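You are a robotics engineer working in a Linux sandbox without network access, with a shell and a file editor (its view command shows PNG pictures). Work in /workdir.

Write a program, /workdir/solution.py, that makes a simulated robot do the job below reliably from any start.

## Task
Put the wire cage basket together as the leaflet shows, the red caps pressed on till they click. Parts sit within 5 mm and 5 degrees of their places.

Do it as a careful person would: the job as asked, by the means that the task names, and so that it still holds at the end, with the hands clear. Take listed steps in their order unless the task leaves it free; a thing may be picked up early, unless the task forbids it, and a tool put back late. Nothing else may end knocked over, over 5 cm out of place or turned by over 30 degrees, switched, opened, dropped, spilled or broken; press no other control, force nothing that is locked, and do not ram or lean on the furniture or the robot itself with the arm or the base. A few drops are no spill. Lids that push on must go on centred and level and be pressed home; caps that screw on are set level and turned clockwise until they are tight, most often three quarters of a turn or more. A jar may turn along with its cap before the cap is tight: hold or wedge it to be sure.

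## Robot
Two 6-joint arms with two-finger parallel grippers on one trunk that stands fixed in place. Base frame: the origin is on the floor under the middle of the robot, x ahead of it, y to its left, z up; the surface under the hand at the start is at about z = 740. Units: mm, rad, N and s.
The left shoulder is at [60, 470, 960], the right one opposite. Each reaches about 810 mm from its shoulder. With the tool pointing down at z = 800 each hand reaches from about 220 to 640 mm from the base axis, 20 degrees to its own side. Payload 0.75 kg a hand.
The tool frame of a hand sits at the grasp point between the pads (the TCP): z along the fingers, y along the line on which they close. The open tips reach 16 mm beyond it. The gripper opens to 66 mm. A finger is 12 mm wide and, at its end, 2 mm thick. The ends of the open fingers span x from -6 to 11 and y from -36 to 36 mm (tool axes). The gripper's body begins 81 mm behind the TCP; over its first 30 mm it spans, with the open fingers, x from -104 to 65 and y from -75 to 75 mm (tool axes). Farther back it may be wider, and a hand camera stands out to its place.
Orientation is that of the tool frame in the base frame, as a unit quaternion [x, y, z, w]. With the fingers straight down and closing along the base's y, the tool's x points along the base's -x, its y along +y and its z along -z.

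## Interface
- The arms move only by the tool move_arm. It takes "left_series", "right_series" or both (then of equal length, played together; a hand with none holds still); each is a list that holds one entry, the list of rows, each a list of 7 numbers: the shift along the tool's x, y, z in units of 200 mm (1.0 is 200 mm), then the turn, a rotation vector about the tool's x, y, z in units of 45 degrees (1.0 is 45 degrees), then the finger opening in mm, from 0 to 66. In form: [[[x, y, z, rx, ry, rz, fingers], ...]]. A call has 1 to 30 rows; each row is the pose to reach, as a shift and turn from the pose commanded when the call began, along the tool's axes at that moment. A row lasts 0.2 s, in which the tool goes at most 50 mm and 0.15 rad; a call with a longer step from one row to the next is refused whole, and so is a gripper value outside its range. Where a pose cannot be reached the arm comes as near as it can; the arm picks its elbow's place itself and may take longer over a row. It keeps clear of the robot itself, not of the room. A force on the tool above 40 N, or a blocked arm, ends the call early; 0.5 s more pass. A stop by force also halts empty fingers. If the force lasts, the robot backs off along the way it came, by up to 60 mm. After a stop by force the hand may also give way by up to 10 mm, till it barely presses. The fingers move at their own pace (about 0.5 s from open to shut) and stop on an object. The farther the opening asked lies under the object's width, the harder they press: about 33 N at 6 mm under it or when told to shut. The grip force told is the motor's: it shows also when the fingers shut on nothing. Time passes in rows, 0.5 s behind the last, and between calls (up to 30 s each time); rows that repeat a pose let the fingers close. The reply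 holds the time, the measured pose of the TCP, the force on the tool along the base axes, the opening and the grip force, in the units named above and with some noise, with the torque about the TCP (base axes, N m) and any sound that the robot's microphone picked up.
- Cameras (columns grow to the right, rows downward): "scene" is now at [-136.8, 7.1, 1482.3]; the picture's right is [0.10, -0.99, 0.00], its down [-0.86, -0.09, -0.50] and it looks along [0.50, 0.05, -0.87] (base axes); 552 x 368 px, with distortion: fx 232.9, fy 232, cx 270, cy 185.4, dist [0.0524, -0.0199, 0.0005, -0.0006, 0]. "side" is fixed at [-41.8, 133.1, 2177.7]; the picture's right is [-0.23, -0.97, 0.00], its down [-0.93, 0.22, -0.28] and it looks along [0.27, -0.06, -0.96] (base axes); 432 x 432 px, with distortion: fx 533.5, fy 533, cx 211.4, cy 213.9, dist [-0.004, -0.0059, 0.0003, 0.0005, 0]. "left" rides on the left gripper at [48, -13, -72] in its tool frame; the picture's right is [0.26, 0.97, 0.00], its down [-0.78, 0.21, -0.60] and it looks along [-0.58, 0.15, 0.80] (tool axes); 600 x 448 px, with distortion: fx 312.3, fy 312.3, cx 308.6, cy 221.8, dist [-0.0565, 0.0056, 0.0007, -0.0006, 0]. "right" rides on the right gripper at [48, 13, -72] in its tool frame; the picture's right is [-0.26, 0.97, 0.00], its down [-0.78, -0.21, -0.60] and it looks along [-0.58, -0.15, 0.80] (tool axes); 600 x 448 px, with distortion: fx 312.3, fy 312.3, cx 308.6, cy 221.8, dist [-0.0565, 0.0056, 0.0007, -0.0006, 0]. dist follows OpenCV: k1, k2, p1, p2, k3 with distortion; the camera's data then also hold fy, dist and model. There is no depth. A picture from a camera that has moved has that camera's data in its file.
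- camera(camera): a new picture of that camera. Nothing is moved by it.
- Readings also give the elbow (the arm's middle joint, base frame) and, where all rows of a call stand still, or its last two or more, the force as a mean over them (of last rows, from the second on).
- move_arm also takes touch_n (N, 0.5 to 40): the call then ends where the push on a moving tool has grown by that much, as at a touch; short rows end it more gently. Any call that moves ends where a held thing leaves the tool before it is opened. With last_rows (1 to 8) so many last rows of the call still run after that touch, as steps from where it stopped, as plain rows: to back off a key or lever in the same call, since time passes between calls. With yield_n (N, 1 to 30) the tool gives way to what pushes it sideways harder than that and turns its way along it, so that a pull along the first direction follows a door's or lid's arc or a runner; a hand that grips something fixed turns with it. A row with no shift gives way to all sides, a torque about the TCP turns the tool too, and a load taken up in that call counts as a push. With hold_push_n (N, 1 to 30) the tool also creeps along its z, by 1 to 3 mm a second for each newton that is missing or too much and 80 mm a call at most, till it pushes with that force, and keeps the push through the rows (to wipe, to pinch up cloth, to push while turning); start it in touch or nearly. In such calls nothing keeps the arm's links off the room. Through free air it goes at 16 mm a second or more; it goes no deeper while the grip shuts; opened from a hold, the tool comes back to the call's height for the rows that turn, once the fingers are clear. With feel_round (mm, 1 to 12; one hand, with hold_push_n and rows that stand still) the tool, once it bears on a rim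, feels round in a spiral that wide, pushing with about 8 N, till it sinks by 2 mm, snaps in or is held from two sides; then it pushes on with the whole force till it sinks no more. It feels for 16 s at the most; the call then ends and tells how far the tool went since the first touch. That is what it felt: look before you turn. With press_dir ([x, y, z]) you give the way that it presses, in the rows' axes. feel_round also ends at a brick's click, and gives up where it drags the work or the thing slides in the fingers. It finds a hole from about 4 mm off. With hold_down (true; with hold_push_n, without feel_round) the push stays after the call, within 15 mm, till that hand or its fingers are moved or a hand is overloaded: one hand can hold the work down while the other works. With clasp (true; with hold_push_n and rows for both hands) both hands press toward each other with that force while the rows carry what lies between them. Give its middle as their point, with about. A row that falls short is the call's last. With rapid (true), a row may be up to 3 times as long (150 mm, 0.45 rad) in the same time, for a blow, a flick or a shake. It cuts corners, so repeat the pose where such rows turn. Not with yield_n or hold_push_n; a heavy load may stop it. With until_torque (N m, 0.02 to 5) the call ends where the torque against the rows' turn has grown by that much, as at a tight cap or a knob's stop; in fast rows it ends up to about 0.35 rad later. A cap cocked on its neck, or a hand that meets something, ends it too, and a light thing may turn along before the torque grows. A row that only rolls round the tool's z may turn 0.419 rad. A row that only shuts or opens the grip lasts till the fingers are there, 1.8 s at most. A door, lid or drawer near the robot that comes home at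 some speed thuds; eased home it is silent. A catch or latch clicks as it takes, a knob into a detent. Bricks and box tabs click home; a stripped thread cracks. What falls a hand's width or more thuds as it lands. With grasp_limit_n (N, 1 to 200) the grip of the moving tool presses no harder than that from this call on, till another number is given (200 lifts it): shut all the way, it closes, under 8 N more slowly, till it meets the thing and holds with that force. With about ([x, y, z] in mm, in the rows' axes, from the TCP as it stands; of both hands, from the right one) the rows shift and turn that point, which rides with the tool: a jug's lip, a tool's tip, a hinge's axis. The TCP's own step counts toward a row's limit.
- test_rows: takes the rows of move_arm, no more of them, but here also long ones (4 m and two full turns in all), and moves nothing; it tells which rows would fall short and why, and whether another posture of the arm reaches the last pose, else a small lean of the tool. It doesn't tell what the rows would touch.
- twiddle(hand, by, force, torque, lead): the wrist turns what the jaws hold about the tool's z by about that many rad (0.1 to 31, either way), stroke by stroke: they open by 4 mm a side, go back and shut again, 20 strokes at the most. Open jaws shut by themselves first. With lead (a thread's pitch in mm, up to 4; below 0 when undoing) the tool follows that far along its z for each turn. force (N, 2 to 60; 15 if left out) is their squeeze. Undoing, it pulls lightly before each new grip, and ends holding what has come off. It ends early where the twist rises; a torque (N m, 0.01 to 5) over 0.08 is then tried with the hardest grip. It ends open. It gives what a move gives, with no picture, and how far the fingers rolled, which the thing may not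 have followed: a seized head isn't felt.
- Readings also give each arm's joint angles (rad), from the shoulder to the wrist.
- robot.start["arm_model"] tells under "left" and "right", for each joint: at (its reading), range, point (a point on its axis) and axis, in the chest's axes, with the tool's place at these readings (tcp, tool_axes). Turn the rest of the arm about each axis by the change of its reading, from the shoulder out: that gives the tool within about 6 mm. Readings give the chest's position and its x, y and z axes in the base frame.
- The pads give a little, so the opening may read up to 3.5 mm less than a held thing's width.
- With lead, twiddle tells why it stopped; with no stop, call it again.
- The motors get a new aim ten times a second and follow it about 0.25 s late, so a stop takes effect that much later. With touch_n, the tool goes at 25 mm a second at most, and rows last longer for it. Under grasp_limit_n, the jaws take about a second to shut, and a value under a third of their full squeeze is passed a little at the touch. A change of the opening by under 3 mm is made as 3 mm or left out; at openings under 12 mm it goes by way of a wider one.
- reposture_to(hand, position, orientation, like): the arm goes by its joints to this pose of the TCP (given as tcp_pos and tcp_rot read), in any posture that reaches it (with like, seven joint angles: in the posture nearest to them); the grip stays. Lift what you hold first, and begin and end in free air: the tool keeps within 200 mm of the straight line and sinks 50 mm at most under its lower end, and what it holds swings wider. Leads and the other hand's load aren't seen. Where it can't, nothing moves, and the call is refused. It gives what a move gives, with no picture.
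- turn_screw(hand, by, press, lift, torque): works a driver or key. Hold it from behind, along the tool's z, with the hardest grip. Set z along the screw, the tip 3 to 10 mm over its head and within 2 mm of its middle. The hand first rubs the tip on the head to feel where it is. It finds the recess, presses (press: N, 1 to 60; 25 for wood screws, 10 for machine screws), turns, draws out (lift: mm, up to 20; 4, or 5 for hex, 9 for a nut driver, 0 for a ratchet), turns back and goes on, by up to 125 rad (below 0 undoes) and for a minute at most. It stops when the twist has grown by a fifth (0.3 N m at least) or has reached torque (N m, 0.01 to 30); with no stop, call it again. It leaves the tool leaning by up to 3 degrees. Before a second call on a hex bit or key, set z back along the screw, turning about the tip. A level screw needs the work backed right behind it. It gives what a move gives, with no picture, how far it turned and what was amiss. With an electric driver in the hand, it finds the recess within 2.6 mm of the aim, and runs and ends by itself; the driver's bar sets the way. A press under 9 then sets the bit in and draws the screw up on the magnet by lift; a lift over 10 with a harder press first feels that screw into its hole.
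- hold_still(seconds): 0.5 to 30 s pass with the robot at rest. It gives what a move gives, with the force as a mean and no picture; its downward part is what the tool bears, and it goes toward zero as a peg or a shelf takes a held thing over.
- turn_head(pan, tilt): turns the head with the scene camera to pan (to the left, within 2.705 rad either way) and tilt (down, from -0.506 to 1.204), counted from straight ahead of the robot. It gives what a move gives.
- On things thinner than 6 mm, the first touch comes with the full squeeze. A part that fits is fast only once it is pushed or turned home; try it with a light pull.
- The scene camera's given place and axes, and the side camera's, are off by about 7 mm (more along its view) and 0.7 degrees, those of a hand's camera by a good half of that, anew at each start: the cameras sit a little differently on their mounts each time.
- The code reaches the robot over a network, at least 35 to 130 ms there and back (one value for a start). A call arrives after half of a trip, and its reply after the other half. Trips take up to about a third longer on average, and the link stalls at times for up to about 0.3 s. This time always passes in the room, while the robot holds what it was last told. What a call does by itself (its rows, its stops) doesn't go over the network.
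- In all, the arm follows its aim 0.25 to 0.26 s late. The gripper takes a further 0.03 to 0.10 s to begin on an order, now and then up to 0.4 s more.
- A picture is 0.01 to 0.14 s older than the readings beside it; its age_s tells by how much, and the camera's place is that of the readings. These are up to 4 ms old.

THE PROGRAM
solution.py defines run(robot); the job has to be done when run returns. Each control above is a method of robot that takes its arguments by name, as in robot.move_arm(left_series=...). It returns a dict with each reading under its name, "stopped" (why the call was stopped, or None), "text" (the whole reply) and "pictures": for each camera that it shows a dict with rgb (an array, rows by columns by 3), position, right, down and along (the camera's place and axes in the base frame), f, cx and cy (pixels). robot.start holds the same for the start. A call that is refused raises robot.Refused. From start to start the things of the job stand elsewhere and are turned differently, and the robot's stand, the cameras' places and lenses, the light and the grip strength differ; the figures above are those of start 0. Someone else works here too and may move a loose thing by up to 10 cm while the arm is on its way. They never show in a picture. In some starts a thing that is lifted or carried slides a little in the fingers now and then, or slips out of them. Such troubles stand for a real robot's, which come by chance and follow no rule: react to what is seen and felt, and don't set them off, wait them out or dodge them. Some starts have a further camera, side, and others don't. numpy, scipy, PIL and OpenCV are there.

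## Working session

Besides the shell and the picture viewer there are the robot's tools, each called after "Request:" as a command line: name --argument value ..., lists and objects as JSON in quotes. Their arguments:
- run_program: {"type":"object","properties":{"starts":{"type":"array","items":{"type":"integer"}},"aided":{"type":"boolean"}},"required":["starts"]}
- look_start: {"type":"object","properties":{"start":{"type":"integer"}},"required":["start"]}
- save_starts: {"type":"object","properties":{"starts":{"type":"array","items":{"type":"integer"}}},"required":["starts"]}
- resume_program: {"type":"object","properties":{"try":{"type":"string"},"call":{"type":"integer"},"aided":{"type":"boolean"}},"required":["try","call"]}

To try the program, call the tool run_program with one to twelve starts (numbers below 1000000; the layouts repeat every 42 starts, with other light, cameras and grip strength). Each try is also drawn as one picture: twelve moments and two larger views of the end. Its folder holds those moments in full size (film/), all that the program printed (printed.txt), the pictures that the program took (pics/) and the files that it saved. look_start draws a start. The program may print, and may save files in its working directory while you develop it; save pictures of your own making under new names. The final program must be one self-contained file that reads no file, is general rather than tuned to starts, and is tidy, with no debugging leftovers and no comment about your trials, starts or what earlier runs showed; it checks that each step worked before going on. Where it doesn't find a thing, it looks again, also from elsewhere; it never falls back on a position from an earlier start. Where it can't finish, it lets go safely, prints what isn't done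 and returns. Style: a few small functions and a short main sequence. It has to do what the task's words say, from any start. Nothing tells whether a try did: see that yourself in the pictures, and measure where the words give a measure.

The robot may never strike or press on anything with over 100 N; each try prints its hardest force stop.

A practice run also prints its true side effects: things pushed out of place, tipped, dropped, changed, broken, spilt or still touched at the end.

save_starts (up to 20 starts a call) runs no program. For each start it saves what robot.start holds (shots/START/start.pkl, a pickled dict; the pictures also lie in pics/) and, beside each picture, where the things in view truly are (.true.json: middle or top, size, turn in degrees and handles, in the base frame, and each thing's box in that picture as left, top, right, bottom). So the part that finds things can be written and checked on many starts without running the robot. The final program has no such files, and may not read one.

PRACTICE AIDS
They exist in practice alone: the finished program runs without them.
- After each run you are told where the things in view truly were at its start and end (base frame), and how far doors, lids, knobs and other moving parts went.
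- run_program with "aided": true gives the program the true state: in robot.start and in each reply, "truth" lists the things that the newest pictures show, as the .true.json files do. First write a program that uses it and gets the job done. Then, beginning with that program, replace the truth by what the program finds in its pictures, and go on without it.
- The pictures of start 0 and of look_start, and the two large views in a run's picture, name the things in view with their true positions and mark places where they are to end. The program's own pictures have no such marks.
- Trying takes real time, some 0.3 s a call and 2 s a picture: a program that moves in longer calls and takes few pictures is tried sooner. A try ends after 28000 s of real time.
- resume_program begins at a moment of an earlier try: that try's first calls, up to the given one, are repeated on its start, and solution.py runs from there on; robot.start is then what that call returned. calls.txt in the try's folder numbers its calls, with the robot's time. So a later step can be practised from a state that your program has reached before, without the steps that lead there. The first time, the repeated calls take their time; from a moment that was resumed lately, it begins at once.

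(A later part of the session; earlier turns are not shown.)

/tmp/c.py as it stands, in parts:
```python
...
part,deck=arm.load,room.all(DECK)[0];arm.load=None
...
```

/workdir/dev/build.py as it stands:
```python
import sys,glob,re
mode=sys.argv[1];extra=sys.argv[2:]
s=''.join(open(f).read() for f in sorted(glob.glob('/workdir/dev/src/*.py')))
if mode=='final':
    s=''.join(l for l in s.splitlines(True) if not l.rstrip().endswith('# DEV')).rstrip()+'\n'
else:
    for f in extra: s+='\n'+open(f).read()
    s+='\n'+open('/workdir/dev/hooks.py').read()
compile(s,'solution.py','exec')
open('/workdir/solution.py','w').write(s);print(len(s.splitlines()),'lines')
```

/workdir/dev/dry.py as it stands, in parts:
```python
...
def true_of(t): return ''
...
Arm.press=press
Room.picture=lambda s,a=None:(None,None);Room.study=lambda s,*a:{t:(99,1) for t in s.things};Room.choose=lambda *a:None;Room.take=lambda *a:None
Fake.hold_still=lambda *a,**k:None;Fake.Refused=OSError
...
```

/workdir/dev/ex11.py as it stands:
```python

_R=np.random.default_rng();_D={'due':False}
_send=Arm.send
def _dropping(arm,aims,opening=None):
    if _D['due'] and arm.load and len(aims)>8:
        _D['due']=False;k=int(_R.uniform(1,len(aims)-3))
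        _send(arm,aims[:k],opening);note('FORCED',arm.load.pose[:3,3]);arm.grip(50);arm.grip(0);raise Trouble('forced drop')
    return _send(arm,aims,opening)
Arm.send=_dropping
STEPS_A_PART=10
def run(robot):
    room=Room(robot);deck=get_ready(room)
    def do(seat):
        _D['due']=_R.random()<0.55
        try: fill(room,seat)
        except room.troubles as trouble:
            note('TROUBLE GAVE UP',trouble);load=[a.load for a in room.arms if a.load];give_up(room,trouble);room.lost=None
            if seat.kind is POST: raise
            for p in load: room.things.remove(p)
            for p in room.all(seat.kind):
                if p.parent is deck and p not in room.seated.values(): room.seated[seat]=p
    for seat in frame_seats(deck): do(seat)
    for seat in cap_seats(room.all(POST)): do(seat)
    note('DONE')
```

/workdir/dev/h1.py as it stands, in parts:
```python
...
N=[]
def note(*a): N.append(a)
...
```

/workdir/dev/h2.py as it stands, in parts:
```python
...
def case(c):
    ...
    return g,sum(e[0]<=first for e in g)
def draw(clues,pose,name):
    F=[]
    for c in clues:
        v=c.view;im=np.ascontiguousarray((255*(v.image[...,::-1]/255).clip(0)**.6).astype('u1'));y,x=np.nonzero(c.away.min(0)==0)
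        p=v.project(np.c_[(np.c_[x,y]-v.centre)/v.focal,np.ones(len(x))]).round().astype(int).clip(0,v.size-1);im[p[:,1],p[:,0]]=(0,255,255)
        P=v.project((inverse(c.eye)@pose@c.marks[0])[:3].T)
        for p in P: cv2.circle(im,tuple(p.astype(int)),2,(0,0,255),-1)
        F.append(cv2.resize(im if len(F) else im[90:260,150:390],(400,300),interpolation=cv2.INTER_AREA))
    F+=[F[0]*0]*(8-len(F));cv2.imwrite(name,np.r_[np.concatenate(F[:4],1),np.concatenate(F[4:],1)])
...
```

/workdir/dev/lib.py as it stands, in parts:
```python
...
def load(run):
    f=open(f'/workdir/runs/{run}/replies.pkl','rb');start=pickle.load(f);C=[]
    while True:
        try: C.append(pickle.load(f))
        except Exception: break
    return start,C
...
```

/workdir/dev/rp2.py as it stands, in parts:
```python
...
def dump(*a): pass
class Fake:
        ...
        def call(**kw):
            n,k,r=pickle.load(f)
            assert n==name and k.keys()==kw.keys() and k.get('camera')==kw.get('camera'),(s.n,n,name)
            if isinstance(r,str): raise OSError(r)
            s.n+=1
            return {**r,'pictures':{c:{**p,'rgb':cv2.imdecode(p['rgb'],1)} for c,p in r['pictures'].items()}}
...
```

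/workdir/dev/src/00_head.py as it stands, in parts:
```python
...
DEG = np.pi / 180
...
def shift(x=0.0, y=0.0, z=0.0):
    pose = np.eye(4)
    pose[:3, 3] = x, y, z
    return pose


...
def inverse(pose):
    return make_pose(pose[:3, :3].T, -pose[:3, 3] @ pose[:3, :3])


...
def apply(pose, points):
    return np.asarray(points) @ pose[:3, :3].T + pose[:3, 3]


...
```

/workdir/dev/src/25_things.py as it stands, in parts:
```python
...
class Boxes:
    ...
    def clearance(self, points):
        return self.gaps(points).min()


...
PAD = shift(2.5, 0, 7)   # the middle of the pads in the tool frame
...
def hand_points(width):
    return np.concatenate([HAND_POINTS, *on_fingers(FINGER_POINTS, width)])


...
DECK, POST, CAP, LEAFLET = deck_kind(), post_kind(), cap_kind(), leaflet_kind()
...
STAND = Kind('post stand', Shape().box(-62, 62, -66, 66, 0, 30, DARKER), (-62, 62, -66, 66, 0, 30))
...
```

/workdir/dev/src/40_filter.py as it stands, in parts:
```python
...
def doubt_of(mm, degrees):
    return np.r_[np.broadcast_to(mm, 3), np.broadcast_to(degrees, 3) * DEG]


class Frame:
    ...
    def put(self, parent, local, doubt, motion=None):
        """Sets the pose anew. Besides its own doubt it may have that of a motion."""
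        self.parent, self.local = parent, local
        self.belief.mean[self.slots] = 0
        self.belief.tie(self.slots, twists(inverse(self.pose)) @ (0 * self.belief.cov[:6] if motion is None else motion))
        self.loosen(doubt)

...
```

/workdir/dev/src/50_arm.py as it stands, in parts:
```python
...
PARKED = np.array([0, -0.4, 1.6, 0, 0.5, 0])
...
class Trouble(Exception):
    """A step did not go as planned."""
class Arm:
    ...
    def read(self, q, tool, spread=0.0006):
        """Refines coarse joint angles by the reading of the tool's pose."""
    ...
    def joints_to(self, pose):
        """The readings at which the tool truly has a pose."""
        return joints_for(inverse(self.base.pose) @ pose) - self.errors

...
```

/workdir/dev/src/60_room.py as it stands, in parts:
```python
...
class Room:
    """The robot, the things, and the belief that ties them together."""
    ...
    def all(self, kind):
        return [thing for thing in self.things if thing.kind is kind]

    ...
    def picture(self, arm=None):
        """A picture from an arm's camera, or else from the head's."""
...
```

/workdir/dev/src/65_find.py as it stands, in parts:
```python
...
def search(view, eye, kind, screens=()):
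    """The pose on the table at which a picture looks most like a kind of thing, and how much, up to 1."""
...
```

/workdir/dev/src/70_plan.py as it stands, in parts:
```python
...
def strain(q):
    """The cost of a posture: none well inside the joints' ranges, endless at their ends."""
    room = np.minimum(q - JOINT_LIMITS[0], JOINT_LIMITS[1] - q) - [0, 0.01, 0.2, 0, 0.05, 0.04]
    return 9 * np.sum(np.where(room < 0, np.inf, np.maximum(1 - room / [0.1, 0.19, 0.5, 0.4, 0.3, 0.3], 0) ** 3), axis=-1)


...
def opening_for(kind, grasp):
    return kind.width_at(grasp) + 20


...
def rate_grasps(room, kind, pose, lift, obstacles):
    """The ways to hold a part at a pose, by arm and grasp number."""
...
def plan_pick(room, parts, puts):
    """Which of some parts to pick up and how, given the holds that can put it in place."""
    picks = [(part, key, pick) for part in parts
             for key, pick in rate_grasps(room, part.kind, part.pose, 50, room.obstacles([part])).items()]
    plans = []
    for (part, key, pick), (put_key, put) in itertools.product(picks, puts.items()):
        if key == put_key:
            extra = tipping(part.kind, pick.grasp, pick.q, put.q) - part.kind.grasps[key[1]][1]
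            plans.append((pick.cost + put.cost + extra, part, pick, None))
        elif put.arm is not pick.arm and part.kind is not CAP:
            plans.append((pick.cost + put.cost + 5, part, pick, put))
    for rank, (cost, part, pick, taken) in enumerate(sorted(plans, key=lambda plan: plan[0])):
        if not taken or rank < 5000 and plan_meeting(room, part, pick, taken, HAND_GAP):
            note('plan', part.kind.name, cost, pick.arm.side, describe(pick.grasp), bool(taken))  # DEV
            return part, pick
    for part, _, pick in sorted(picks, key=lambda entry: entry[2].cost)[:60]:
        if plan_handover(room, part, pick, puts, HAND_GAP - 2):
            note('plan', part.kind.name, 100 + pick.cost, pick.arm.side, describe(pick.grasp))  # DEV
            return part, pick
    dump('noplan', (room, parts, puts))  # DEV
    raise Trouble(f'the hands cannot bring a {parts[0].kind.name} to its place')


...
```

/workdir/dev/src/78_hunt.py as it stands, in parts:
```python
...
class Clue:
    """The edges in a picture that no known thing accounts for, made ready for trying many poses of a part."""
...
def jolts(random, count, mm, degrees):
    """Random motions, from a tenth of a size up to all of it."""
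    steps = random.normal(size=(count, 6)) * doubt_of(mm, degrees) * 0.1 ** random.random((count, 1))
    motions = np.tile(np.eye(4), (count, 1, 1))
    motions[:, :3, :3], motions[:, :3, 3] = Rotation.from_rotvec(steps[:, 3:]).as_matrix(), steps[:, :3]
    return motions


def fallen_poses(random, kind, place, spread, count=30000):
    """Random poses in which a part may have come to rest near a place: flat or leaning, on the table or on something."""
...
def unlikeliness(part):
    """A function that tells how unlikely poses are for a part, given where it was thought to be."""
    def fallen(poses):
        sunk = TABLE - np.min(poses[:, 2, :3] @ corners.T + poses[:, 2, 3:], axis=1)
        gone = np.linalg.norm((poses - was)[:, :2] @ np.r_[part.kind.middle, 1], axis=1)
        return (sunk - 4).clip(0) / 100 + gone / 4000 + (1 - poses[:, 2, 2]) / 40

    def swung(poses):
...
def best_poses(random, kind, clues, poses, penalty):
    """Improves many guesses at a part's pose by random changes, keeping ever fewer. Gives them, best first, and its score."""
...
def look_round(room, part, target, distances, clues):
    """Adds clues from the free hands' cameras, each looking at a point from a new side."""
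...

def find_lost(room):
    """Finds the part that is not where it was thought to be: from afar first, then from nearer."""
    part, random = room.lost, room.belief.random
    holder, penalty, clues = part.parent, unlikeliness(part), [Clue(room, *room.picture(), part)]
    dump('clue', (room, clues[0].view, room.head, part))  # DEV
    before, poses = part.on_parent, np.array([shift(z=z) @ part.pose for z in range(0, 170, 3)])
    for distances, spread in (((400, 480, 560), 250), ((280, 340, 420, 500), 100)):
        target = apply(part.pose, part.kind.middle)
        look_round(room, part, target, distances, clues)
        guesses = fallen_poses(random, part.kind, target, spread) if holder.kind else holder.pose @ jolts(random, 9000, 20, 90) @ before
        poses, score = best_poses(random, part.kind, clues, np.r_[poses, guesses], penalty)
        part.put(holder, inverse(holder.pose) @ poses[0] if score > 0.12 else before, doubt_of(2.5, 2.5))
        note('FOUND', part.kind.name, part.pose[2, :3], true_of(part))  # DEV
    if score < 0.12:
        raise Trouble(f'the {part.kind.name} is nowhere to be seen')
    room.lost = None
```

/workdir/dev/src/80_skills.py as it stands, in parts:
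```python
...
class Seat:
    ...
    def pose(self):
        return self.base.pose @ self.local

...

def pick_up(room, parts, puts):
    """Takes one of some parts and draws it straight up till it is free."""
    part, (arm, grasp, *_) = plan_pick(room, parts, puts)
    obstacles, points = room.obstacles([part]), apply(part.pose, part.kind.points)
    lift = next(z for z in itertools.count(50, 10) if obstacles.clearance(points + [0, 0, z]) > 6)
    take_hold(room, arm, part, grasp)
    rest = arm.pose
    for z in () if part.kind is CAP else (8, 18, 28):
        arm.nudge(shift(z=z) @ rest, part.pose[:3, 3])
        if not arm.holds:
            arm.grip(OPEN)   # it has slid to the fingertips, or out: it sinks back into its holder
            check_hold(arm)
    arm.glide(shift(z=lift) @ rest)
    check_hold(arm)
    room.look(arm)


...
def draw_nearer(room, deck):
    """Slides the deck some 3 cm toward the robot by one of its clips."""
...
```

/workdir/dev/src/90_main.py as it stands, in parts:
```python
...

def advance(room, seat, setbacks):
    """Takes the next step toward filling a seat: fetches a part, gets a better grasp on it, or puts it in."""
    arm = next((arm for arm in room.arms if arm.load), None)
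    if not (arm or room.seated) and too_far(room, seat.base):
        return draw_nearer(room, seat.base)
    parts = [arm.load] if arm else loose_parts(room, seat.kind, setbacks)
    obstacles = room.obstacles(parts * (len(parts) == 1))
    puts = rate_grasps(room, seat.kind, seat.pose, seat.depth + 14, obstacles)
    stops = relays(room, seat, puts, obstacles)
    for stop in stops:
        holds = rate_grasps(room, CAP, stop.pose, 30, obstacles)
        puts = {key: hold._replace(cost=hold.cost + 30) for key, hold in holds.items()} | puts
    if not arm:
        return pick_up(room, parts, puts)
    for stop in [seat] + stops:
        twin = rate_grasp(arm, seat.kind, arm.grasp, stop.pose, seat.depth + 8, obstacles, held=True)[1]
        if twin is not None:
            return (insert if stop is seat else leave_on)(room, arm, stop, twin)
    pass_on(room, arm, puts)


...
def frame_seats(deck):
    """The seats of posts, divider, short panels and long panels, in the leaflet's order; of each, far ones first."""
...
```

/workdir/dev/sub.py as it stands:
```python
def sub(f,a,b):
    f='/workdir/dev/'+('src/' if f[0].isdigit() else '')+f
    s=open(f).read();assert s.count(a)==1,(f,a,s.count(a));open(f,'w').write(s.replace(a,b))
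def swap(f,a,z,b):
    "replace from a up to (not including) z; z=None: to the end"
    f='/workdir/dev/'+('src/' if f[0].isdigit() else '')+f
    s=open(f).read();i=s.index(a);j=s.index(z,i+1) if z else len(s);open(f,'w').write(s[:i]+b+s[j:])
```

```bash
cd /workdir/dev; export OMP_NUM_THREADS=1 OPENBLAS_NUM_THREADS=1; PYTHONPATH=. python3 - <<'E'
from sub import *
swap('78_hunt.py','def find_lost',None,'''def find_lost(room):
    """Finds the part that is not where it was thought to be: from afar first, then from nearer till two rounds agree."""
    part, random = room.lost, room.belief.random
    holder, penalty, clues = part.parent, unlikeliness(part), [Clue(room, *room.picture(), part)]
    dump('clue', (room, clues[0].view, room.head, part))  # DEV
    before, poses = part.on_parent, np.array([shift(z=z) @ part.pose for z in range(0, 170, 3)])
    for near in (False, True, True):
        target = apply(part.pose, part.kind.middle)
        look_round(room, part, target, (280, 340, 420, 500) if near else (400, 480, 560), clues)
        guesses = (fallen_poses(random, part.kind, target, 100 if near else 250) if holder.kind
                   else holder.pose @ jolts(random, 9000, 20, 90) @ before)
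        poses, score = best_poses(random, part.kind, clues, np.r_[poses, guesses], penalty)
        part.put(holder, inverse(holder.pose) @ poses[0] if score > FOUND else before, doubt_of(2.5, 2.5))
        note('FOUND', part.kind.name, part.pose[2, :3], true_of(part))  # DEV
        if near and (not holder.kind or np.linalg.norm(apply(part.pose, part.kind.middle) - target) < 15):
            break
    if score <= FOUND:
        raise Trouble(f'the {part.kind.name} is nowhere to be seen')
    room.lost = None
''')
sub('78_hunt.py',"FLIPS = ","FOUND = 0.14   # the score from which a pose is believed\nFLIPS = ")
sub('h2.py',"    draw(clues","    pickle.dump(pose,open(f'/tmp/pose_{c}.pkl','wb'));draw(clues")
E
python3 h2.py pass 1 018_start6:57 023_start148:357 018_start1:273 >/dev/null & python3 h2.py pass 1 HARD > /dev/null; wait
cat > h3.py <<'E'
"plan availability for found poses: h3.py run:call..."
import sys;A=sys.argv[1:];sys.argv=sys.argv[:1]
exec(open('/workdir/dev/h2.py').read())
def describe(g):
    p=(g@PAD)[:3,3];return f"{p[0]:.0f},{p[2]:.0f} lean {np.arccos(-g[2,2].clip(-1,1))/DEG:.0f} roll {np.arcsin(g[2,1].clip(-1,1))/DEG:.0f}"
def why(room,part):
    obstacles=room.obstacles([part]);k=part.kind;reach=free=both=0
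    for arm in room.arms:
        for g,_ in k.grasps:
            for T in part.pose@k.twins@g:
                r=np.isfinite(strain(arm.joints_to(np.array([T,shift(z=50)@T,T@shift(z=-55)])))).all();f=obstacles.clearance(apply(T,hand_points(opening_for(k,g))))>1.5
                reach+=r;free+=f;both+=r and f
    return f'reach {reach} free {free//2} both {both}'
for c in A:
    g,n=case(c);room,part=g[-1][1],g[-1][4];deck=room.all(DECK)[0]
    for a in room.arms: a.q=PARKED
    part.put(deck,inverse(deck.pose)@pickle.load(open(f'/tmp/pose_{c}.pkl','rb')),doubt_of(0,0))
    seat=[s for s in frame_seats(deck)][len(room.seated)];t=time.time()
    puts=rate_grasps(room,seat.kind,seat.pose,seat.depth+14,room.obstacles([part]));N.clear()
    try: plan_pick(room,[part],puts)
    except Trouble as e: pass
    print(c,part.kind.name,seat.kind.name,apply(part.pose,part.kind.middle),'up',part.pose[:3,2],'z',part.pose[2,:3],why(room,part),N[-1:],f'{time.time()-t:.0f}s')
E
python3 h3.py 018_start6:57 023_start148:357 018_start1:273 018_start5:137 019_start19:391 023_start140:106 024_start160:271
```

```text
018_start6:57 post post [ 648.7 -300.2  755.4] up [-0.1  1.   0. ] z [-0.8 -0.5  0. ] reach 68 free 0 both 0 [] 0s
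023_start148:357 long panel long panel [688.1 502.3 751.7] up [ 0.9 -0.5 -0. ] z [ 0.1 -1.  -0. ] reach 30 free 7 both 0 [] 0s
018_start1:273 divider divider [313.2 272.9 753.5] up [-0.3  0.9  0.1] z [-0.1  1.   0.1] reach 198 free 5 both 5 [('plan', 'divider', np.float64(27.84159953451616), 'left', '59,94 lean 72 roll -72', True)] 1s
018_start5:137 post post [457.6 173.6 787.1] up [1.  0.3 0. ] z [0. 1. 0.] reach 110 free 84 both 60 [('plan', 'post', np.float64(6.435740234976962), 'left', '0,100 lean 90 roll 0', False)] 0s
019_start19:391 long panel long panel [603.7  17.3 825.9] up [-0.2 -1.   0. ] z [ 0.7 -0.7  0. ] reach 78 free 42 both 18 [('plan', 'long panel', np.float64(23.879331774413416), 'right', '49,120 lean 57 roll 48', True)] 0s
023_start140:106 post post [702.8 195.  782.3] up [ 0.6 -0.7 -0.3] z [-0.3  0.9 -0.3] reach 9 free 0 both 0 [] 0s
024_start160:271 divider divider [452.4 -27.1 777.8] up [ 0. -1.  0.] z [-0.  1.  0.] reach 233 free 6 both 4 [('plan', 'divider', np.float64(34.45340555418027), 'right', '-0,80 lean 90 roll -90', True)] 1s
```

```bash
cd /workdir/dev; export OMP_NUM_THREADS=1 OPENBLAS_NUM_THREADS=1; PYTHONPATH=. python3 - <<'E'
from sub import *
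sub('70_plan.py',"""    raise Trouble(f'the hands cannot bring a {parts[0].kind.name} to its place')
""","")
sub('70_plan.py',"given the holds that can put it in place.","given the holds that can put it in place; or None.")
sub('80_skills.py','''def pick_up(room, parts, puts):
    """Takes one of some parts and draws it straight up till it is free."""
    part, (arm, grasp, *_) = plan_pick(room, parts, puts)
''','''def pick_up(room, part, hold):
    """Takes a part and draws it straight up till it is free."""
    arm, grasp, *_ = hold
''')
sub('90_main.py','''def advance(''','''def fetch(room, seat, parts, puts):
    """Picks up one of some parts. If no post can be brought to its socket, the deck is drawn nearer instead."""
    plan = plan_pick(room, parts, puts)
    if plan:
        pick_up(room, *plan)
    elif seat.kind is POST and parts[0].parent.kind is STAND and room.pulls < 4:
        draw_nearer(room, seat.base)
    else:
        raise Trouble(f'the hands cannot bring a {seat.kind.name} to its place')


def advance(''')
sub('90_main.py',"return pick_up(room, parts, puts)","return fetch(room, seat, parts, puts)")
sub('dry.py',"Room.choose=","Room.remember=lambda s:None;Room.choose=")
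E
python3 dry.py 536 102 & python3 dry.py 217 317; wait; sed -n 1,60p s2.py | cut -c1-200; cat lg.sh
```

```text
217  p3 p8^H p1 p8H d0 s12w s0 l7w l1 c9 c8 c10 c9 | 689s cpu64
536 <<<< p11^H p1(t6) p18^H p0 d2 s1 s7H/43 l10w l4w c9 c37R c4 c8 c9 | 787s cpu67
317  p7^ p8H p1 p9H d0 s11 s0 l7w l4 c9 c8 c10 c9 | 706s cpu64
102 <<<< p11^ p1 p0(t6) p0 d5w s16H s1 l5 l10wH c9 c10 c9 c12 | 715s cpu62
import sys,glob,re
for f in sorted(glob.glob(f'/workdir/runs/{sys.argv[1]}*/log.txt')):
    o=[];L=open(f).read().splitlines()
    for k,l in enumerate(L):
        m=re.match(r'\[(\d+) (\d+)s\] (.*)',l)
        if not m:
            if re.match(r'[A-Za-z_.]+(Error|Trouble|Refused)|Trouble',l): o.append(' EXC '+l[:90])
            continue
        n,t,s=m.groups()
        if s.startswith('plan handover'): o.append('H')
        elif s.startswith('plan relay'): o.append('R')
        elif s.startswith('plan '): o.append(' '+s[5])
        elif s.startswith('placed'): o.append('.')
        elif s.startswith('  tilt') and int(s.split()[1])>35: o.append('/'+s.split()[1])
        elif s.startswith('wiggle'): o.append(f'~{n}')
        elif s.startswith('chose') and int(n)>40: o.append(f'({n}c{s.split()[1]}{s.split()[3][:2]})')
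        elif s.startswith(('TROUBLE','DROP','REFUSED','few','FOUND','hunt')): o.append(f'[{n} {s.replace("TROUBLE the ","")[:80]}]')
        elif s.startswith('!!') and 'snap' not in s and 'stopped' not in s and 'camera' not in s: o.append(f'<{n} {s[12:60]}>')
        elif s.startswith(('DONE','END')): o.append(f' {s[:4]}'+(f'{n} {t}s cpu{float(s.split()[-1]):.0f}' if s[0]=='E' else ''))
    o=[a for a,b in zip(o,['']+o) if not(a[0]=='[' and b[:1]=='[' and a.split(' ',1)[1]==b.split(' ',1)[1])]
    print(f.split('/')[-2][4:],''.join(o))
#!/bin/bash
# lg.sh run a b
awk -F'[][ ]' -v a=$2 -v b=$3 '$2>=a && $2<=b' /workdir/runs/$1/log.txt | cut -c1-${4:-170}
```

```bash
cd /workdir/dev; export OMP_NUM_THREADS=1 OPENBLAS_NUM_THREADS=1; PYTHONPATH=. python3 - <<'E'
from sub import *
sub('78_hunt.py',"""        return (sunk - 4).clip(0) / 100 + gone / 4000 + (1 - poses[:, 2, 2]) / 40
""","""        on_edge = abs(poses[:, 2, 0] * poses[:, 2, 1]) * (part.kind is POST)
        return (sunk - 4).clip(0) / 100 + gone / 4000 + (1 - poses[:, 2, 2]) / 40 + on_edge / 20
""")
sub('ex11.py',"<0.55","<{POST:0.25,CAP:0.2}.get(seat.kind,0.5)")
E
python3 h2.py pass 1 018_start6:57 018_start29:165 & python3 h2.py pass 1 023_start140:106 018_start5:137; wait; python3 h3.py 018_start6:57 023_start140:106; python3 build.py dev ex11.py; cp -r src old/src026
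```

```text
6:57 post d6 89/90 d6 89/90 s19 | [36, 20, 30, 32, 0]
140:106 post d6 107/109 d9 106/109 s17 | [74, 11, 20, 18, 19, 2, 20]
29:165 post d6 84/90 d4 90/90 s27 | [89, 25, 31, 3, 19, 25, 24]
5:137 post d7 88/90 d4 89/90 s18 | [79, 15, 26, 43, -2, 0, 0]
018_start6:57 post post [ 644.1 -294.   754.5] up [ 0.1 -1.   0. ] z [ 1.  -0.1  0. ] reach 55 free 41 both 21 [('plan', 'post', np.float64(15.422858743363731), 'right', '0,125 lean 80 roll 0', False)] 0s
023_start140:106 post post [696.7 188.  786.1] up [ 0.5 -0.8 -0.3] z [ 0.4 -0.9 -0.3] reach 13 free 0 both 0 [] 0s
2045 lines
```

```bash
cd /workdir/dev; sed -i 's|on_edge / 20|on_edge / 30|' src/78_hunt.py; python3 build.py dev ex11.py; cp src/* old/src026/
```

```text
2045 lines
```

Request:
run_program --starts '[168,171,172,175,177,180,184,188]' --aided true

```text
start 168: the program ran to its end; ended at 1621 s after 778 calls; force stops 0; side effects: none; picture: runs/026_start168/film.png
truly, at the start (base frame, mm): basket deck middle [438.0, 8.0, 774.0], turned -90.0 degrees; corner post middle [518.0, -287.0, 825.0], turned -82.0 degrees; corner post middle [527.0, -359.0, 825.0], turned -82.0 degrees; corner post middle [439.0, -298.0, 825.0], turned -82.0 degrees; corner post middle [448.0, -369.0, 825.0], turned -82.0 degrees; long wire panel middle [561.0, 325.0, 813.0], turned -90.0 degrees; long wire panel middle [496.0, 325.0, 813.0], turned -90.0 degrees; short wire panel middle [431.0, 326.0, 813.0], turned -90.0 degrees; short wire panel middle [366.0, 326.0, 813.0], turned -90.0 degrees; low wire divider middle [301.0, 326.0, 800.0], turned -90.0 degrees; post cap middle [446.0, -193.0, 749.0], turned 41.0 degrees; post cap middle [278.0, -258.0, 749.0], turned 125.0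 degrees; post cap middle [277.0, -46.0, 749.0], turned -138.0 degrees; post cap middle [372.0, -446.0, 749.0], turned 6.0 degrees; panel rack middle [430.0, 326.0, 765.0], turned -90.0 degrees; leaflet middle [684.0, -63.0, 873.0], turned -88.0 degrees
truly, at the end (base frame, mm): basket deck middle [438.0, 8.0, 774.0], turned -90.0 degrees; corner post middle [351.0, 137.0, 827.0], turned -91.0 degrees; corner post middle [527.0, 136.0, 827.0], turned 0.0 degrees; corner post middle [349.0, -119.0, 827.0], turned -90.0 degrees; corner post middle [525.0, -121.0, 827.0], turned -91.0 degrees; long wire panel middle [350.0, 8.0, 833.0], turned -91.0 degrees; long wire panel middle [526.0, 6.0, 833.0], turned -90.0 degrees; short wire panel middle [436.0, -120.0, 833.0], turned 179.0 degrees; short wire panel middle [439.0, 136.0, 833.0], turned -1.0 degrees; low wire divider middle [437.0, 7.0, 820.0], turned 180.0 degrees; post cap middle [525.0, -121.0, 906.0], turned -42.0 degrees; post cap middle [349.0, -119.0, 906.0], turned 152.0 degrees; post cap middle [351.0, 137.0, 906.0], turned -63.0 degrees; post cap middle [527.0, 136.0, 906.0], turned -164.0 degrees; light switch rocker middle [785.0, 300.0, 1243.0], turned to 7.0 degrees (shut -7.0, open 7.0)
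truly, parts that move: light switch rocker turns from -7 (shut) to 7 (open) degrees: 7 at the start, 7 to 7 on the way, 7 at the end; door lever turns from 0 (shut) to 40 (open) degrees: -0 at the start, -0 to -0 on the way, -0 at the end

start 171: the program ran to its end; ended at 1797 s after 832 calls; force stops 1, the hardest at 59 N; side effects: cage post2 is still touched; cage cap0 is still touched; picture: runs/026_start171/film.png
truly, at the start (base frame, mm): basket deck middle [430.0, -25.0, 774.0], turned -90.0 degrees; corner post middle [547.0, -293.0, 825.0], turned -89.0 degrees; corner post middle [548.0, -365.0, 825.0], turned -89.0 degrees; corner post middle [467.0, -294.0, 825.0], turned -89.0 degrees; corner post middle [468.0, -366.0, 825.0], turned -89.0 degrees; long wire panel middle [538.0, 271.0, 813.0], turned -99.0 degrees; long wire panel middle [474.0, 281.0, 813.0], turned -99.0 degrees; short wire panel middle [409.0, 291.0, 813.0], turned -99.0 degrees; short wire panel middle [345.0, 300.0, 813.0], turned -99.0 degrees; low wire divider middle [281.0, 310.0, 800.0], turned -99.0 degrees; post cap middle [274.0, -155.0, 749.0], turned 79.0 degrees; post cap middle [362.0, -236.0, 749.0], turned -63.0 degrees; post cap middle [332.0, -327.0, 749.0], turned 2.0 degrees; post cap middle [506.0, -222.0, 749.0], turned 16.0 degrees; post stand middle [508.0, -330.0, 755.0], turned -89.0 degrees; panel rack middle [409.0, 291.0, 765.0], turned -99.0 degrees
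truly, at the end (base frame, mm): basket deck middle [428.0, -25.0, 774.0], turned -91.0 degrees; corner post middle [342.0, 107.0, 828.0], turned 179.0 degrees; corner post middle [518.0, 102.0, 828.0], turned -1.0 degrees; corner post middle [487.0, -252.0, 818.0], turned 25.0 degrees; corner post middle [334.0, -154.0, 829.0], turned 179.0 degrees; long wire panel middle [339.0, -21.0, 834.0], turned -91.0 degrees; long wire panel middle [516.0, -25.0, 833.0], turned -91.0 degrees; short wire panel middle [409.0, -207.0, 830.0], turned -40.0 degrees; short wire panel middle [432.0, 105.0, 833.0], turned 178.0 degrees; low wire divider middle [427.0, -26.0, 820.0], turned 179.0 degrees; post cap middle [480.0, -257.0, 896.0], turned 164.0 degrees; post cap middle [342.0, 110.0, 907.0], turned -157.0 degrees; post cap middle [375.0, 52.0, 781.0], turned 71.0 degrees; post cap middle [330.0, -158.0, 907.0], turned 154.0 degrees; post stand middle [506.0, -330.0, 755.0], turned -89.0 degrees; leaflet middle [690.0, 9.0, 873.0], turned -89.0 degrees
truly, parts that move: light switch rocker turns from -7 (shut) to 7 (open) degrees: 7 at the start, 7 to 7 on the way, 7 at the end
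Stopped, since the hands cannot bring a cap to its place. Not in place: 3 x cap
Stopped, since the hands cannot pass the cap on. Not in place: 1 x cap
The right hand is not clear: the right arm was stopped: stopped in row 9 (right hand): the force on the tool passed its limit at 59 N (the readings are from after the stop); the commanded pose is now the measured one.

start 172: the program did not end by itself; ended at 1533 s after 667 calls; force stops 0; side effects: none; picture: runs/026_start172/film.png
truly, at the start (base frame, mm): basket deck middle [430.0, -25.0, 774.0], turned -90.0 degrees; corner post middle [435.0, -274.0, 825.0], turned -60.0 degrees; corner post middle [470.0, -336.0, 825.0], turned -60.0 degrees; corner post middle [365.0, -313.0, 825.0], turned -60.0 degrees; corner post middle [400.0, -376.0, 825.0], turned -60.0 degrees; long wire panel middle [533.0, 312.0, 813.0], turned -84.0 degrees; long wire panel middle [468.0, 304.0, 813.0], turned -84.0 degrees; short wire panel middle [404.0, 297.0, 813.0], turned -84.0 degrees; short wire panel middle [339.0, 290.0, 813.0], turned -84.0 degrees; low wire divider middle [275.0, 283.0, 800.0], turned -84.0 degrees; post cap middle [290.0, -236.0, 749.0], turned 172.0 degrees; post cap middle [267.0, -158.0, 749.0], turned 146.0 degrees; post cap middle [734.0, -317.0, 749.0], turned -139.0 degrees; post cap middle [547.0, -250.0, 749.0], turned 92.0 degrees; panel rack middle [403.0, 297.0, 765.0], turned -84.0 degrees; post stand middle [418.0, -325.0, 755.0], turned -60.0 degrees
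truly, at the end (base frame, mm): basket deck middle [430.0, -25.0, 774.0], turned -90.0 degrees; corner post middle [342.0, 103.0, 827.0], turned -90.0 degrees; corner post middle [342.0, -153.0, 827.0], turned 180.0 degrees; corner post middle [518.0, -153.0, 827.0], turned 0.0 degrees; corner post middle [518.0, 103.0, 827.0], turned 0.0 degrees; long wire panel middle [175.0, 73.0, 95.0], turned -83.0 degrees; long wire panel middle [518.0, -25.0, 833.0], turned -90.0 degrees; short wire panel middle [431.0, -153.0, 833.0], turned 0.0 degrees; short wire panel middle [431.0, 103.0, 833.0], turned -180.0 degrees; low wire divider middle [429.0, -23.0, 820.0], turned 0.0 degrees; post cap middle [290.0, -236.0, 749.0], turned 172.0 degrees; post cap middle [267.0, -158.0, 749.0], turned 146.0 degrees; post cap middle [734.0, -317.0, 749.0], turned -139.0 degrees; post cap middle [547.0, -250.0, 749.0], turned 92.0 degrees; post stand middle [415.0, -325.0, 755.0], turned -60.0 degrees; light switch rocker middle [785.0, 300.0, 1243.0], turned to 7.0 degrees (shut -7.0, open 7.0)
truly, parts that move: light switch rocker turns from -7 (shut) to 7 (open) degrees: 7 at the start, 7 to 7 on the way, 7 at the end; door lever turns from 0 (shut) to 40 (open) degrees: -0 at the start, -0 to -0 on the way, -0 at the end

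start 175: the program ran to its end; ended at 183 s after 87 calls; force stops 0; side effects: none; picture: runs/026_start175/film.png
truly, at the start (base frame, mm): basket deck middle [473.0, 75.0, 774.0], turned -90.0 degrees; corner post middle [591.0, -152.0, 825.0], turned -88.0 degrees; corner post middle [593.0, -224.0, 825.0], turned -88.0 degrees; corner post middle [511.0, -154.0, 825.0], turned -88.0 degrees; corner post middle [513.0, -226.0, 825.0], turned -88.0 degrees; long wire panel middle [582.0, 378.0, 813.0], turned -94.0 degrees; long wire panel middle [517.0, 383.0, 813.0], turned -94.0 degrees; short wire panel middle [452.0, 388.0, 813.0], turned -94.0 degrees; short wire panel middle [387.0, 392.0, 813.0], turned -94.0 degrees; low wire divider middle [322.0, 397.0, 800.0], turned -94.0 degrees; post cap middle [359.0, -143.0, 749.0], turned -150.0 degrees; post cap middle [662.0, -308.0, 749.0], turned 10.0 degrees; post cap middle [568.0, -303.0, 749.0], turned -67.0 degrees; post cap middle [319.0, -22.0, 749.0], turned 40.0 degrees; panel rack middle [451.0, 388.0, 765.0], turned -94.0 degrees
truly, at the end (base frame, mm): basket deck middle [473.0, 75.0, 774.0], turned -90.0 degrees; corner post middle [590.0, -153.0, 825.0], turned -88.0 degrees; corner post middle [556.0, -108.0, 754.0], turned -87.0 degrees; corner post middle [510.0, -156.0, 825.0], turned -88.0 degrees; corner post middle [513.0, -228.0, 825.0], turned -88.0 degrees; long wire panel middle [582.0, 378.0, 813.0], turned -94.0 degrees; long wire panel middle [517.0, 383.0, 813.0], turned -94.0 degrees; short wire panel middle [452.0, 388.0, 813.0], turned -94.0 degrees; short wire panel middle [387.0, 392.0, 813.0], turned -94.0 degrees; low wire divider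 middle [322.0, 397.0, 800.0], turned -94.0 degrees; post cap middle [359.0, -143.0, 749.0], turned -150.0 degrees; post cap middle [662.0, -308.0, 749.0], turned 10.0 degrees; post cap middle [568.0, -303.0, 749.0], turned -67.0 degrees; post cap middle [319.0, -22.0, 749.0], turned 40.0 degrees; light switch rocker middle [836.0, 400.0, 1243.0], turned to 7.0 degrees (shut -7.0, open 7.0)
truly, parts that move: light switch rocker turns from -7 (shut) to 7 (open) degrees: 7 at the start, 7 to 7 on the way, 7 at the end
Stopped, since the hands cannot bring a post to its place. Not in place: 4 x post, 1 x divider, 2 x short panel, 2 x long panel, 4 x cap
 fit grasp on the {seat.kind.name}')
<run_path>.Trouble: the hands cannot bring a post to its place

start 177: the program ran to its end; ended at 1924 s after 887 calls; force stops 0; side effects: cage left on the floor; cage left was dropped, not set down; cage post3 was dropped, not set down; cage divider was dropped, not set down; picture: runs/026_start177/film.png
truly, at the start (base frame, mm): basket deck middle [442.0, -68.0, 774.0], turned -94.0 degrees; corner post middle [481.0, -319.0, 825.0], turned -74.0 degrees; corner post middle [501.0, -388.0, 825.0], turned -74.0 degrees; corner post middle [404.0, -342.0, 825.0], turned -74.0 degrees; corner post middle [425.0, -411.0, 825.0], turned -74.0 degrees; long wire panel middle [543.0, 249.0, 813.0], turned -91.0 degrees; long wire panel middle [478.0, 250.0, 813.0], turned -91.0 degrees; short wire panel middle [413.0, 252.0, 813.0], turned -91.0 degrees; short wire panel middle [348.0, 253.0, 813.0], turned -91.0 degrees; low wire divider middle [283.0, 254.0, 800.0], turned -91.0 degrees; post cap middle [270.0, -106.0, 749.0], turned -40.0 degrees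; post cap middle [271.0, -331.0, 749.0], turned -19.0 degrees; post cap middle [671.0, -391.0, 749.0], turned -10.0 degrees; post cap middle [437.0, -488.0, 749.0], turned 42.0 degrees; panel rack middle [412.0, 252.0, 765.0], turned -91.0 degrees; post stand middle [453.0, -365.0, 755.0], turned -74.0 degrees
truly, at the end (base frame, mm): basket deck middle [442.0, -68.0, 774.0], turned -94.0 degrees; corner post middle [363.0, 65.0, 827.0], turned -94.0 degrees; corner post middle [539.0, 53.0, 827.0], turned -94.0 degrees; corner post middle [345.0, -190.0, 827.0], turned -94.0 degrees; corner post middle [521.0, -202.0, 827.0], turned 176.0 degrees; long wire panel middle [355.0, -63.0, 833.0], turned -94.0 degrees; long wire panel middle [530.0, -75.0, 833.0], turned -94.0 degrees; short wire panel middle [97.0, -246.0, 37.0], turned -39.0 degrees; short wire panel middle [432.0, -196.0, 833.0], turned 175.0 degrees; low wire divider middle [310.0, 72.0, 787.0], turned 33.0 degrees; post cap middle [345.0, -190.0, 906.0], turned -177.0 degrees; post cap middle [521.0, -202.0, 906.0], turned 76.0 degrees; post cap middle [741.0, -226.0, 749.0], turned 6.0 degrees; post cap middle [363.0, 65.0, 906.0], turned 13.0 degrees; light switch rocker middle [785.0, 250.0, 1243.0], turned to 7.0 degrees (shut -7.0, open 7.0)
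truly, parts that move: light switch rocker turns from -7 (shut) to 7 (open) degrees: 7 at the start, 7 to 7 on the way, 7 at the end; door lever turns from 0 (shut) to 40 (open) degrees: -0 at the start, -0 to -0 on the way, -0 at the end
Stopped, since the right hand missed the divider. Not in place: 1 x divider, 2 x short panel, 2 x long panel, 4 x cap
Stopped, since the right hand missed the short panel. Not in place: 1 x divider, 2 x short panel, 2 x long panel, 4 x cap
Stopped, since the hands cannot bring a cap to its place. Not in place: 1 x divider, 3 x cap

start 180: the program ran to its end; ended at 2404 s after 1077 calls; force stops 6, the hardest at 48 N; side effects: cage cap1 on the floor; cage post0 was dropped, not set down; cage right was dropped, not set down; cage divider was dropped, not set down; cage left was dropped, not set down; picture: runs/026_start180/film.png
truly, at the start (base frame, mm): basket deck middle [464.0, -25.0, 774.0], turned 88.0 degrees; corner post middle [580.0, -224.0, 825.0], turned -90.0 degrees; corner post middle [580.0, -296.0, 825.0], turned -90.0 degrees; corner post middle [500.0, -224.0, 825.0], turned -90.0 degrees; corner post middle [500.0, -296.0, 825.0], turned -90.0 degrees; long wire panel middle [586.0, 329.0, 813.0], turned -79.0 degrees; long wire panel middle [522.0, 318.0, 813.0], turned -79.0 degrees; short wire panel middle [458.0, 306.0, 813.0], turned -79.0 degrees; short wire panel middle [395.0, 294.0, 813.0], turned -79.0 degrees; low wire divider middle [331.0, 282.0, 800.0], turned -79.0 degrees; post cap middle [711.0, -284.0, 749.0], turned 123.0 degrees; post cap middle [411.0, -298.0, 749.0], turned -4.0 degrees; post cap middle [469.0, -393.0, 749.0], turned -152.0 degrees; post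 cap middle [390.0, -423.0, 749.0], turned 61.0 degrees; panel rack middle [458.0, 305.0, 765.0], turned -79.0 degrees
truly, at the end (base frame, mm): basket deck middle [451.0, -7.0, 774.0], turned 80.0 degrees; corner post middle [358.0, -244.0, 754.0], turned 159.0 degrees; corner post middle [514.0, -150.0, 828.0], turned -100.0 degrees; corner post middle [388.0, 135.0, 827.0], turned -100.0 degrees; corner post middle [561.0, 106.0, 828.0], turned -10.0 degrees; long wire panel middle [386.0, -23.0, 780.0], turned -94.0 degrees; long wire panel middle [537.0, -24.0, 833.0], turned -100.0 degrees; short wire panel middle [473.0, 121.0, 833.0], turned -9.0 degrees; short wire panel middle [517.0, -320.0, 773.0], turned 51.0 degrees; low wire divider middle [436.0, -82.0, 775.0], turned -173.0 degrees; post cap middle [514.0, -152.0, 906.0], turned 151.0 degrees; post cap middle [564.0, -395.0, 18.0], turned 148.0 degrees; post cap middle [388.0, 135.0, 906.0], turned 154.0 degrees; post cap middle [562.0, 110.0, 907.0], turned 160.0 degrees; light switch rocker middle [835.0, 350.0, 1243.0], turned to 7.0 degrees (shut -7.0, open 7.0)
truly, parts that move: light switch rocker turns from -7 (shut) to 7 (open) degrees: 7 at the start, 7 to 7 on the way, 7 at the end
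Stopped, since the short panel has slid in the fingers. Not in place: 1 x short panel, 2 x long panel, 4 x cap
Stopped, since the cap did not click. Not in place: 1 x short panel, 2 x cap

start 184: the program ran to its end; ended at 1635 s after 749 calls; force stops 0; side effects: none; picture: runs/026_start184/film.png
truly, at the start (base frame, mm): basket deck middle [434.0, -58.0, 774.0], turned 93.0 degrees; corner post middle [509.0, -325.0, 825.0], turned -102.0 degrees; corner post middle [495.0, -395.0, 825.0], turned -102.0 degrees; corner post middle [431.0, -309.0, 825.0], turned -102.0 degrees; corner post middle [416.0, -379.0, 825.0], turned -102.0 degrees; long wire panel middle [534.0, 317.0, 813.0], turned -79.0 degrees; long wire panel middle [470.0, 305.0, 813.0], turned -79.0 degrees; short wire panel middle [406.0, 292.0, 813.0], turned -79.0 degrees; short wire panel middle [342.0, 280.0, 813.0], turned -79.0 degrees; low wire divider middle [278.0, 267.0, 800.0], turned -79.0 degrees; post cap middle [630.0, -374.0, 749.0], turned 135.0 degrees; post cap middle [279.0, -253.0, 749.0], turned -171.0 degrees; post cap middle [313.0, -449.0, 749.0], turned 36.0 degrees; post cap middle [314.0, -357.0, 749.0], turned 128.0 degrees; post stand middle [463.0, -352.0, 755.0], turned -102.0 degrees; panel rack middle [405.0, 292.0, 765.0], turned -79.0 degrees
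truly, at the end (base frame, mm): basket deck middle [434.0, -58.0, 774.0], turned 93.0 degrees; corner post middle [340.0, 66.0, 827.0], turned -86.0 degrees; corner post middle [516.0, 74.0, 827.0], turned -88.0 degrees; corner post middle [353.0, -190.0, 827.0], turned -87.0 degrees; corner post middle [528.0, -182.0, 827.0], turned -87.0 degrees; long wire panel middle [347.0, -62.0, 833.0], turned -87.0 degrees; long wire panel middle [522.0, -55.0, 833.0], turned -87.0 degrees; short wire panel middle [440.0, -186.0, 833.0], turned -177.0 degrees; short wire panel middle [427.0, 70.0, 833.0], turned -177.0 degrees; low wire divider middle [434.0, -57.0, 820.0], turned 3.0 degrees; post cap middle [516.0, 74.0, 906.0], turned 103.0 degrees; post cap middle [340.0, 66.0, 906.0], turned 70.0 degrees; post cap middle [353.0, -190.0, 906.0], turned 170.0 degrees; post cap middle [528.0, -182.0, 906.0], turned 0.0 degrees; light switch rocker middle [786.0, 300.0, 1243.0], turned to 7.0 degrees (shut -7.0, open 7.0)
truly, parts that move: light switch rocker turns from -7 (shut) to 7 (open) degrees: 7 at the start, 7 to 7 on the way, 7 at the end; door lever turns from 0 (shut) to 40 (open) degrees: -0 at the start, -0 to -0 on the way, -0 at the end

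start 188: the program ran to its end; ended at 1806 s after 819 calls; force stops 0; side effects: cage left is still touched; picture: runs/026_start188/film.png
truly, at the start (base frame, mm): basket deck middle [461.0, -63.0, 774.0], turned -89.0 degrees; corner post middle [489.0, -285.0, 825.0], turned -94.0 degrees; corner post middle [484.0, -357.0, 825.0], turned -94.0 degrees; corner post middle [409.0, -280.0, 825.0], turned -94.0 degrees; corner post middle [404.0, -352.0, 825.0], turned -94.0 degrees; long wire panel middle [560.0, 287.0, 813.0], turned -89.0 degrees; long wire panel middle [495.0, 286.0, 813.0], turned -89.0 degrees; short wire panel middle [430.0, 285.0, 813.0], turned -89.0 degrees; short wire panel middle [365.0, 284.0, 813.0], turned -89.0 degrees; low wire divider middle [300.0, 283.0, 800.0], turned -89.0 degrees; post cap middle [294.0, -272.0, 749.0], turned 64.0 degrees; post cap middle [360.0, -434.0, 749.0], turned 155.0 degrees; post cap middle [311.0, 110.0, 749.0], turned -99.0 degrees; post cap middle [284.0, -172.0, 749.0], turned -163.0 degrees; panel rack middle [429.0, 285.0, 765.0], turned -89.0 degrees; post stand middle [446.0, -318.0, 755.0], turned -94.0 degrees
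truly, at the end (base frame, mm): basket deck middle [461.0, -63.0, 774.0], turned -89.0 degrees; corner post middle [372.0, 65.0, 827.0], turned 0.0 degrees; corner post middle [548.0, 66.0, 827.0], turned 1.0 degrees; corner post middle [375.0, -192.0, 827.0], turned -89.0 degrees; corner post middle [551.0, -190.0, 827.0], turned -89.0 degrees; long wire panel middle [374.0, -64.0, 833.0], turned -89.0 degrees; long wire panel middle [549.0, -63.0, 833.0], turned 91.0 degrees; short wire panel middle [107.0, 11.0, 230.0], turned 98.0 degrees; short wire panel middle [459.0, 65.0, 833.0], turned -180.0 degrees; low wire divider middle [462.0, -62.0, 820.0], turned -179.0 degrees; post cap middle [551.0, -190.0, 906.0], turned -103.0 degrees; post cap middle [548.0, 66.0, 906.0], turned 94.0 degrees; post cap middle [372.0, 65.0, 906.0], turned -59.0 degrees; post cap middle [375.0, -192.0, 906.0], turned -56.0 degrees; light switch rocker middle [786.0, 300.0, 1243.0], turned to 7.0 degrees (shut -7.0, open 7.0)
truly, parts that move: light switch rocker turns from -7 (shut) to 7 (open) degrees: 7 at the start, 7 to 7 on the way, 7 at the end; door lever turns from 0 (shut) to 40 (open) degrees: -0 at the start, -0 to -0 on the way, -0 at the end
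Stopped, since the short panel is nowhere to be seen. Not in place: 2 x short panel, 2 x long panel, 4 x cap
```

```bash
cd /workdir/dev; tail -5 ../runs/026_start172/log.txt | cut -c1-200; cat ../runs/026_start172/printed.txt | tail; tail -2 ../runs/026_start172/calls.txt; du -sh ../runs/026_start17[12]; df -h /workdir | tail -1; free -m; for s in 168 171 172 175 177 180 184 188; do echo "== $s"; grep -h "FORCED\|TROUBLE\|FOUND\|placed\|END" ../runs/026_start$s/log.txt | python3 -c "
import sys,re
o=[]
for l in sys.stdin:
    n=l[1:l.index(' ')];s=l[l.index(']')+2:].strip()
    if s.startswith('placed'): o.append('.')
    elif s.startswith('FORCED'): o.append(f'\n F{n}')
    elif s.startswith('FOUND'):
        m=re.search(r'est-true \[(.*?)\] yaw \S+ tilt (\d+)',s);o.append(f' {s[6]}'+(f'{sum(float(x)**2 for x in m[1].split())**.5:.0f}/{m[2]}' if m else '?'))
    elif 'forced' not in s:
        t=s.replace('TROUBLE ','').replace('the ','')[-34:]
        if not o or t not in o[-1]: o.append(f' [{n} {t}]')
print(''.join(o)[:1100])"; done
```

```text
[660 1507s]   look left m4 de0:154/79 ra1:36/95 le3:49/91 di4:40/96 sh5:81/84 sh6:47/86 lo7:16/75 po8:19/61 po9:71/70 po10:120/76 po11:18/62
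[662 1510s]   look left m2 de0:202/82 ra1:30/26 st2:43/86 le3:39/98 di4:43/96 sh5:35/94 sh6:84/89 lo7:50/96 po8:32/53 po9:95/76 po10:82/70 po11:40/62
[665 1520s]   look right m3 de0:140/90 ra1:53/81 le3:25/95 di4:63/93 sh5:85/80 lo7:103/79 po9:58/65 po10:66/64 po11:24/72
[666 1526s] hunt [14.4 11.8] [-1, 48, 18, 2]
[666 1526s] FOUND long panel [-0.  0.  1.] est-true [-155.8  -22.5   20. ] yaw -90.0 tilt 1
666 1525.6 s move_arm
667 1533.0 s move_arm
628M	../runs/026_start171
1.1G	../runs/026_start172
/dev/vda        252G   25G   57G  31% /
               total        used        free      shared  buff/cache   available
Mem:            3984         396        2754          13        1094        3588
Swap:              0           0           0
== 168

 F49 [55 post has slid in fingers]....
 F228 d9/1 d7/1.
 F301 s7/55 s7/55 [343 short panel has slid in fingers] s7/15 s6/14 [382 short panel did not go in]......
 F684 c5/0 c6/0. [741 cap is not where it should be]. [778 END wall 3196.85 cpu 332.65]
== 171
 [51 post has slid in fingers].
 F89 [95 post has slid in fingers].
 F177 [183 post has slid in fingers].
 F225 p5/108 p4/108..
 F336 s5/26 s3/26.....
 F602 c5/180 c5/180 [625 ds cannot bring a cap to its place]. [669 cap is not where it should be] [703 out of right arm's reach] [749 cap did not click] [775 cap did not go in] [817 post is not where it should be] p178/1 p171/1 [830 hands cannot pass cap on] [831 GAVE UP hands cannot pass cap on] [832 END wall 3627.99 cpu 416.70]
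== 172
..
 F132 p2/87 p1/87..
 F255 d2/67 d2/67 [294 divider has slid in fingers] d2/37 d5/37.
 F348 s3/89 s4/89 [388 short panel has slid in fingers] s4/30 s4/30...
 F547 l454/1 l146/1 l146/1 [578 long panel is nowhere to be seen] l243/1 l146/1 l145/1 [604 long panel is nowhere to be seen] l108/1 l146/1 l145/1 [630 long panel is nowhere to be seen] l67/1 l146/1 l145/1 [656 long panel is nowhere to be seen] l159/1
== 175

 F49 p21/90 p4/90 p5/90 [80 s cannot bring a post to its place] [87 END wall 317.47 cpu 33.37]
== 177
.
 F84 p6/90 p4/90 [107 s cannot bring a post to its place] [113 post has moved]...
 F265 d3/160 d2/160 [313 right hand missed divider] [394 GAVE UP right hand missed divider]
 F413 s195/1 s186/1 s184/1 [455 right hand missed short panel] [541 E UP right hand missed short panel].
 F614...
 F747 c8/0 c7/0 [771 cap is not where it should be] c8/0 c7/0 [786 cap has moved] [788 ds cannot bring a cap to its place] [791 cap is not where it should be] c6/0 c7/0 [809 cap has moved] [811 ds cannot bring a cap to its place].. [887 END wall 3637.99 cpu 372.36]
== 180
...
 F174 p7/90 p6/90..
 F286 s5/41 s6/41.
 F368 s7/90 s7/90 [400 left hand missed short panel] [406 rt panel is not where it should be] s6/90 s6/90 [449 right hand missed short panel] [455 short panel has slid in fingers] s6/85 s6/85 [482 right hand missed short panel] [488 short panel has slid in fingers] s5/98 s4/98 [514 UP short panel has slid in fingers].
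 F578 l5/90 l5/90 [619 long panel has slid in fingers] l22/151 l5/152 [678 long panel is pushed aside].
 F742 c4/14 c4/14.. [847 commanded pose is now measured one] [926 cap did not go in] [931 post is not where it should be] p156/0 p230/0 p232/0 [950 commanded pose is now measured one] [999 cap did not click] [999 GAVE UP cap did not click]
 F1016 c4/0 c4/0 [1038 cap has moved] [1053 cap has slid in fingers]. [1077 END wall 4251.91 cpu 464.12]
== 184

 F50 p4/52 p4/52..
 F159 [165 post has slid in fingers]..
 F240 [243 out of left arm's reach] d2/53 d4/53 [277 divider has slid in fingers] d4/26 d4/26..
 F396 s4/54 s3/54 [434 short panel has slid in fingers] s7/26 s5/25. [480 long panel has moved]
 F499 l1/13 l2/13...... [749 END wall 3137.57 cpu 329.94]
== 188
...
 F173 p6/0 p10/0..
 F287 s7/89 s6/89 [327 commanded pose is now measured one] s6/88 s6/88 [366 commanded pose is now measured one] s398/1 s338/1 s330/1 [400 short panel has moved] [404 rt panel is not where it should be] s309/1 s340/1 s327/1 [431 short panel is nowhere to be seen] s392/1 s343/1 s327/1 [457 short panel is nowhere to be seen] s318/1 s329/1 [479 rt panel is not where it should be] s303/1 s324/1 s329/1 [506 short panel is nowhere to be seen]....... [819 END wall 3440.98 cpu 322.68]
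```

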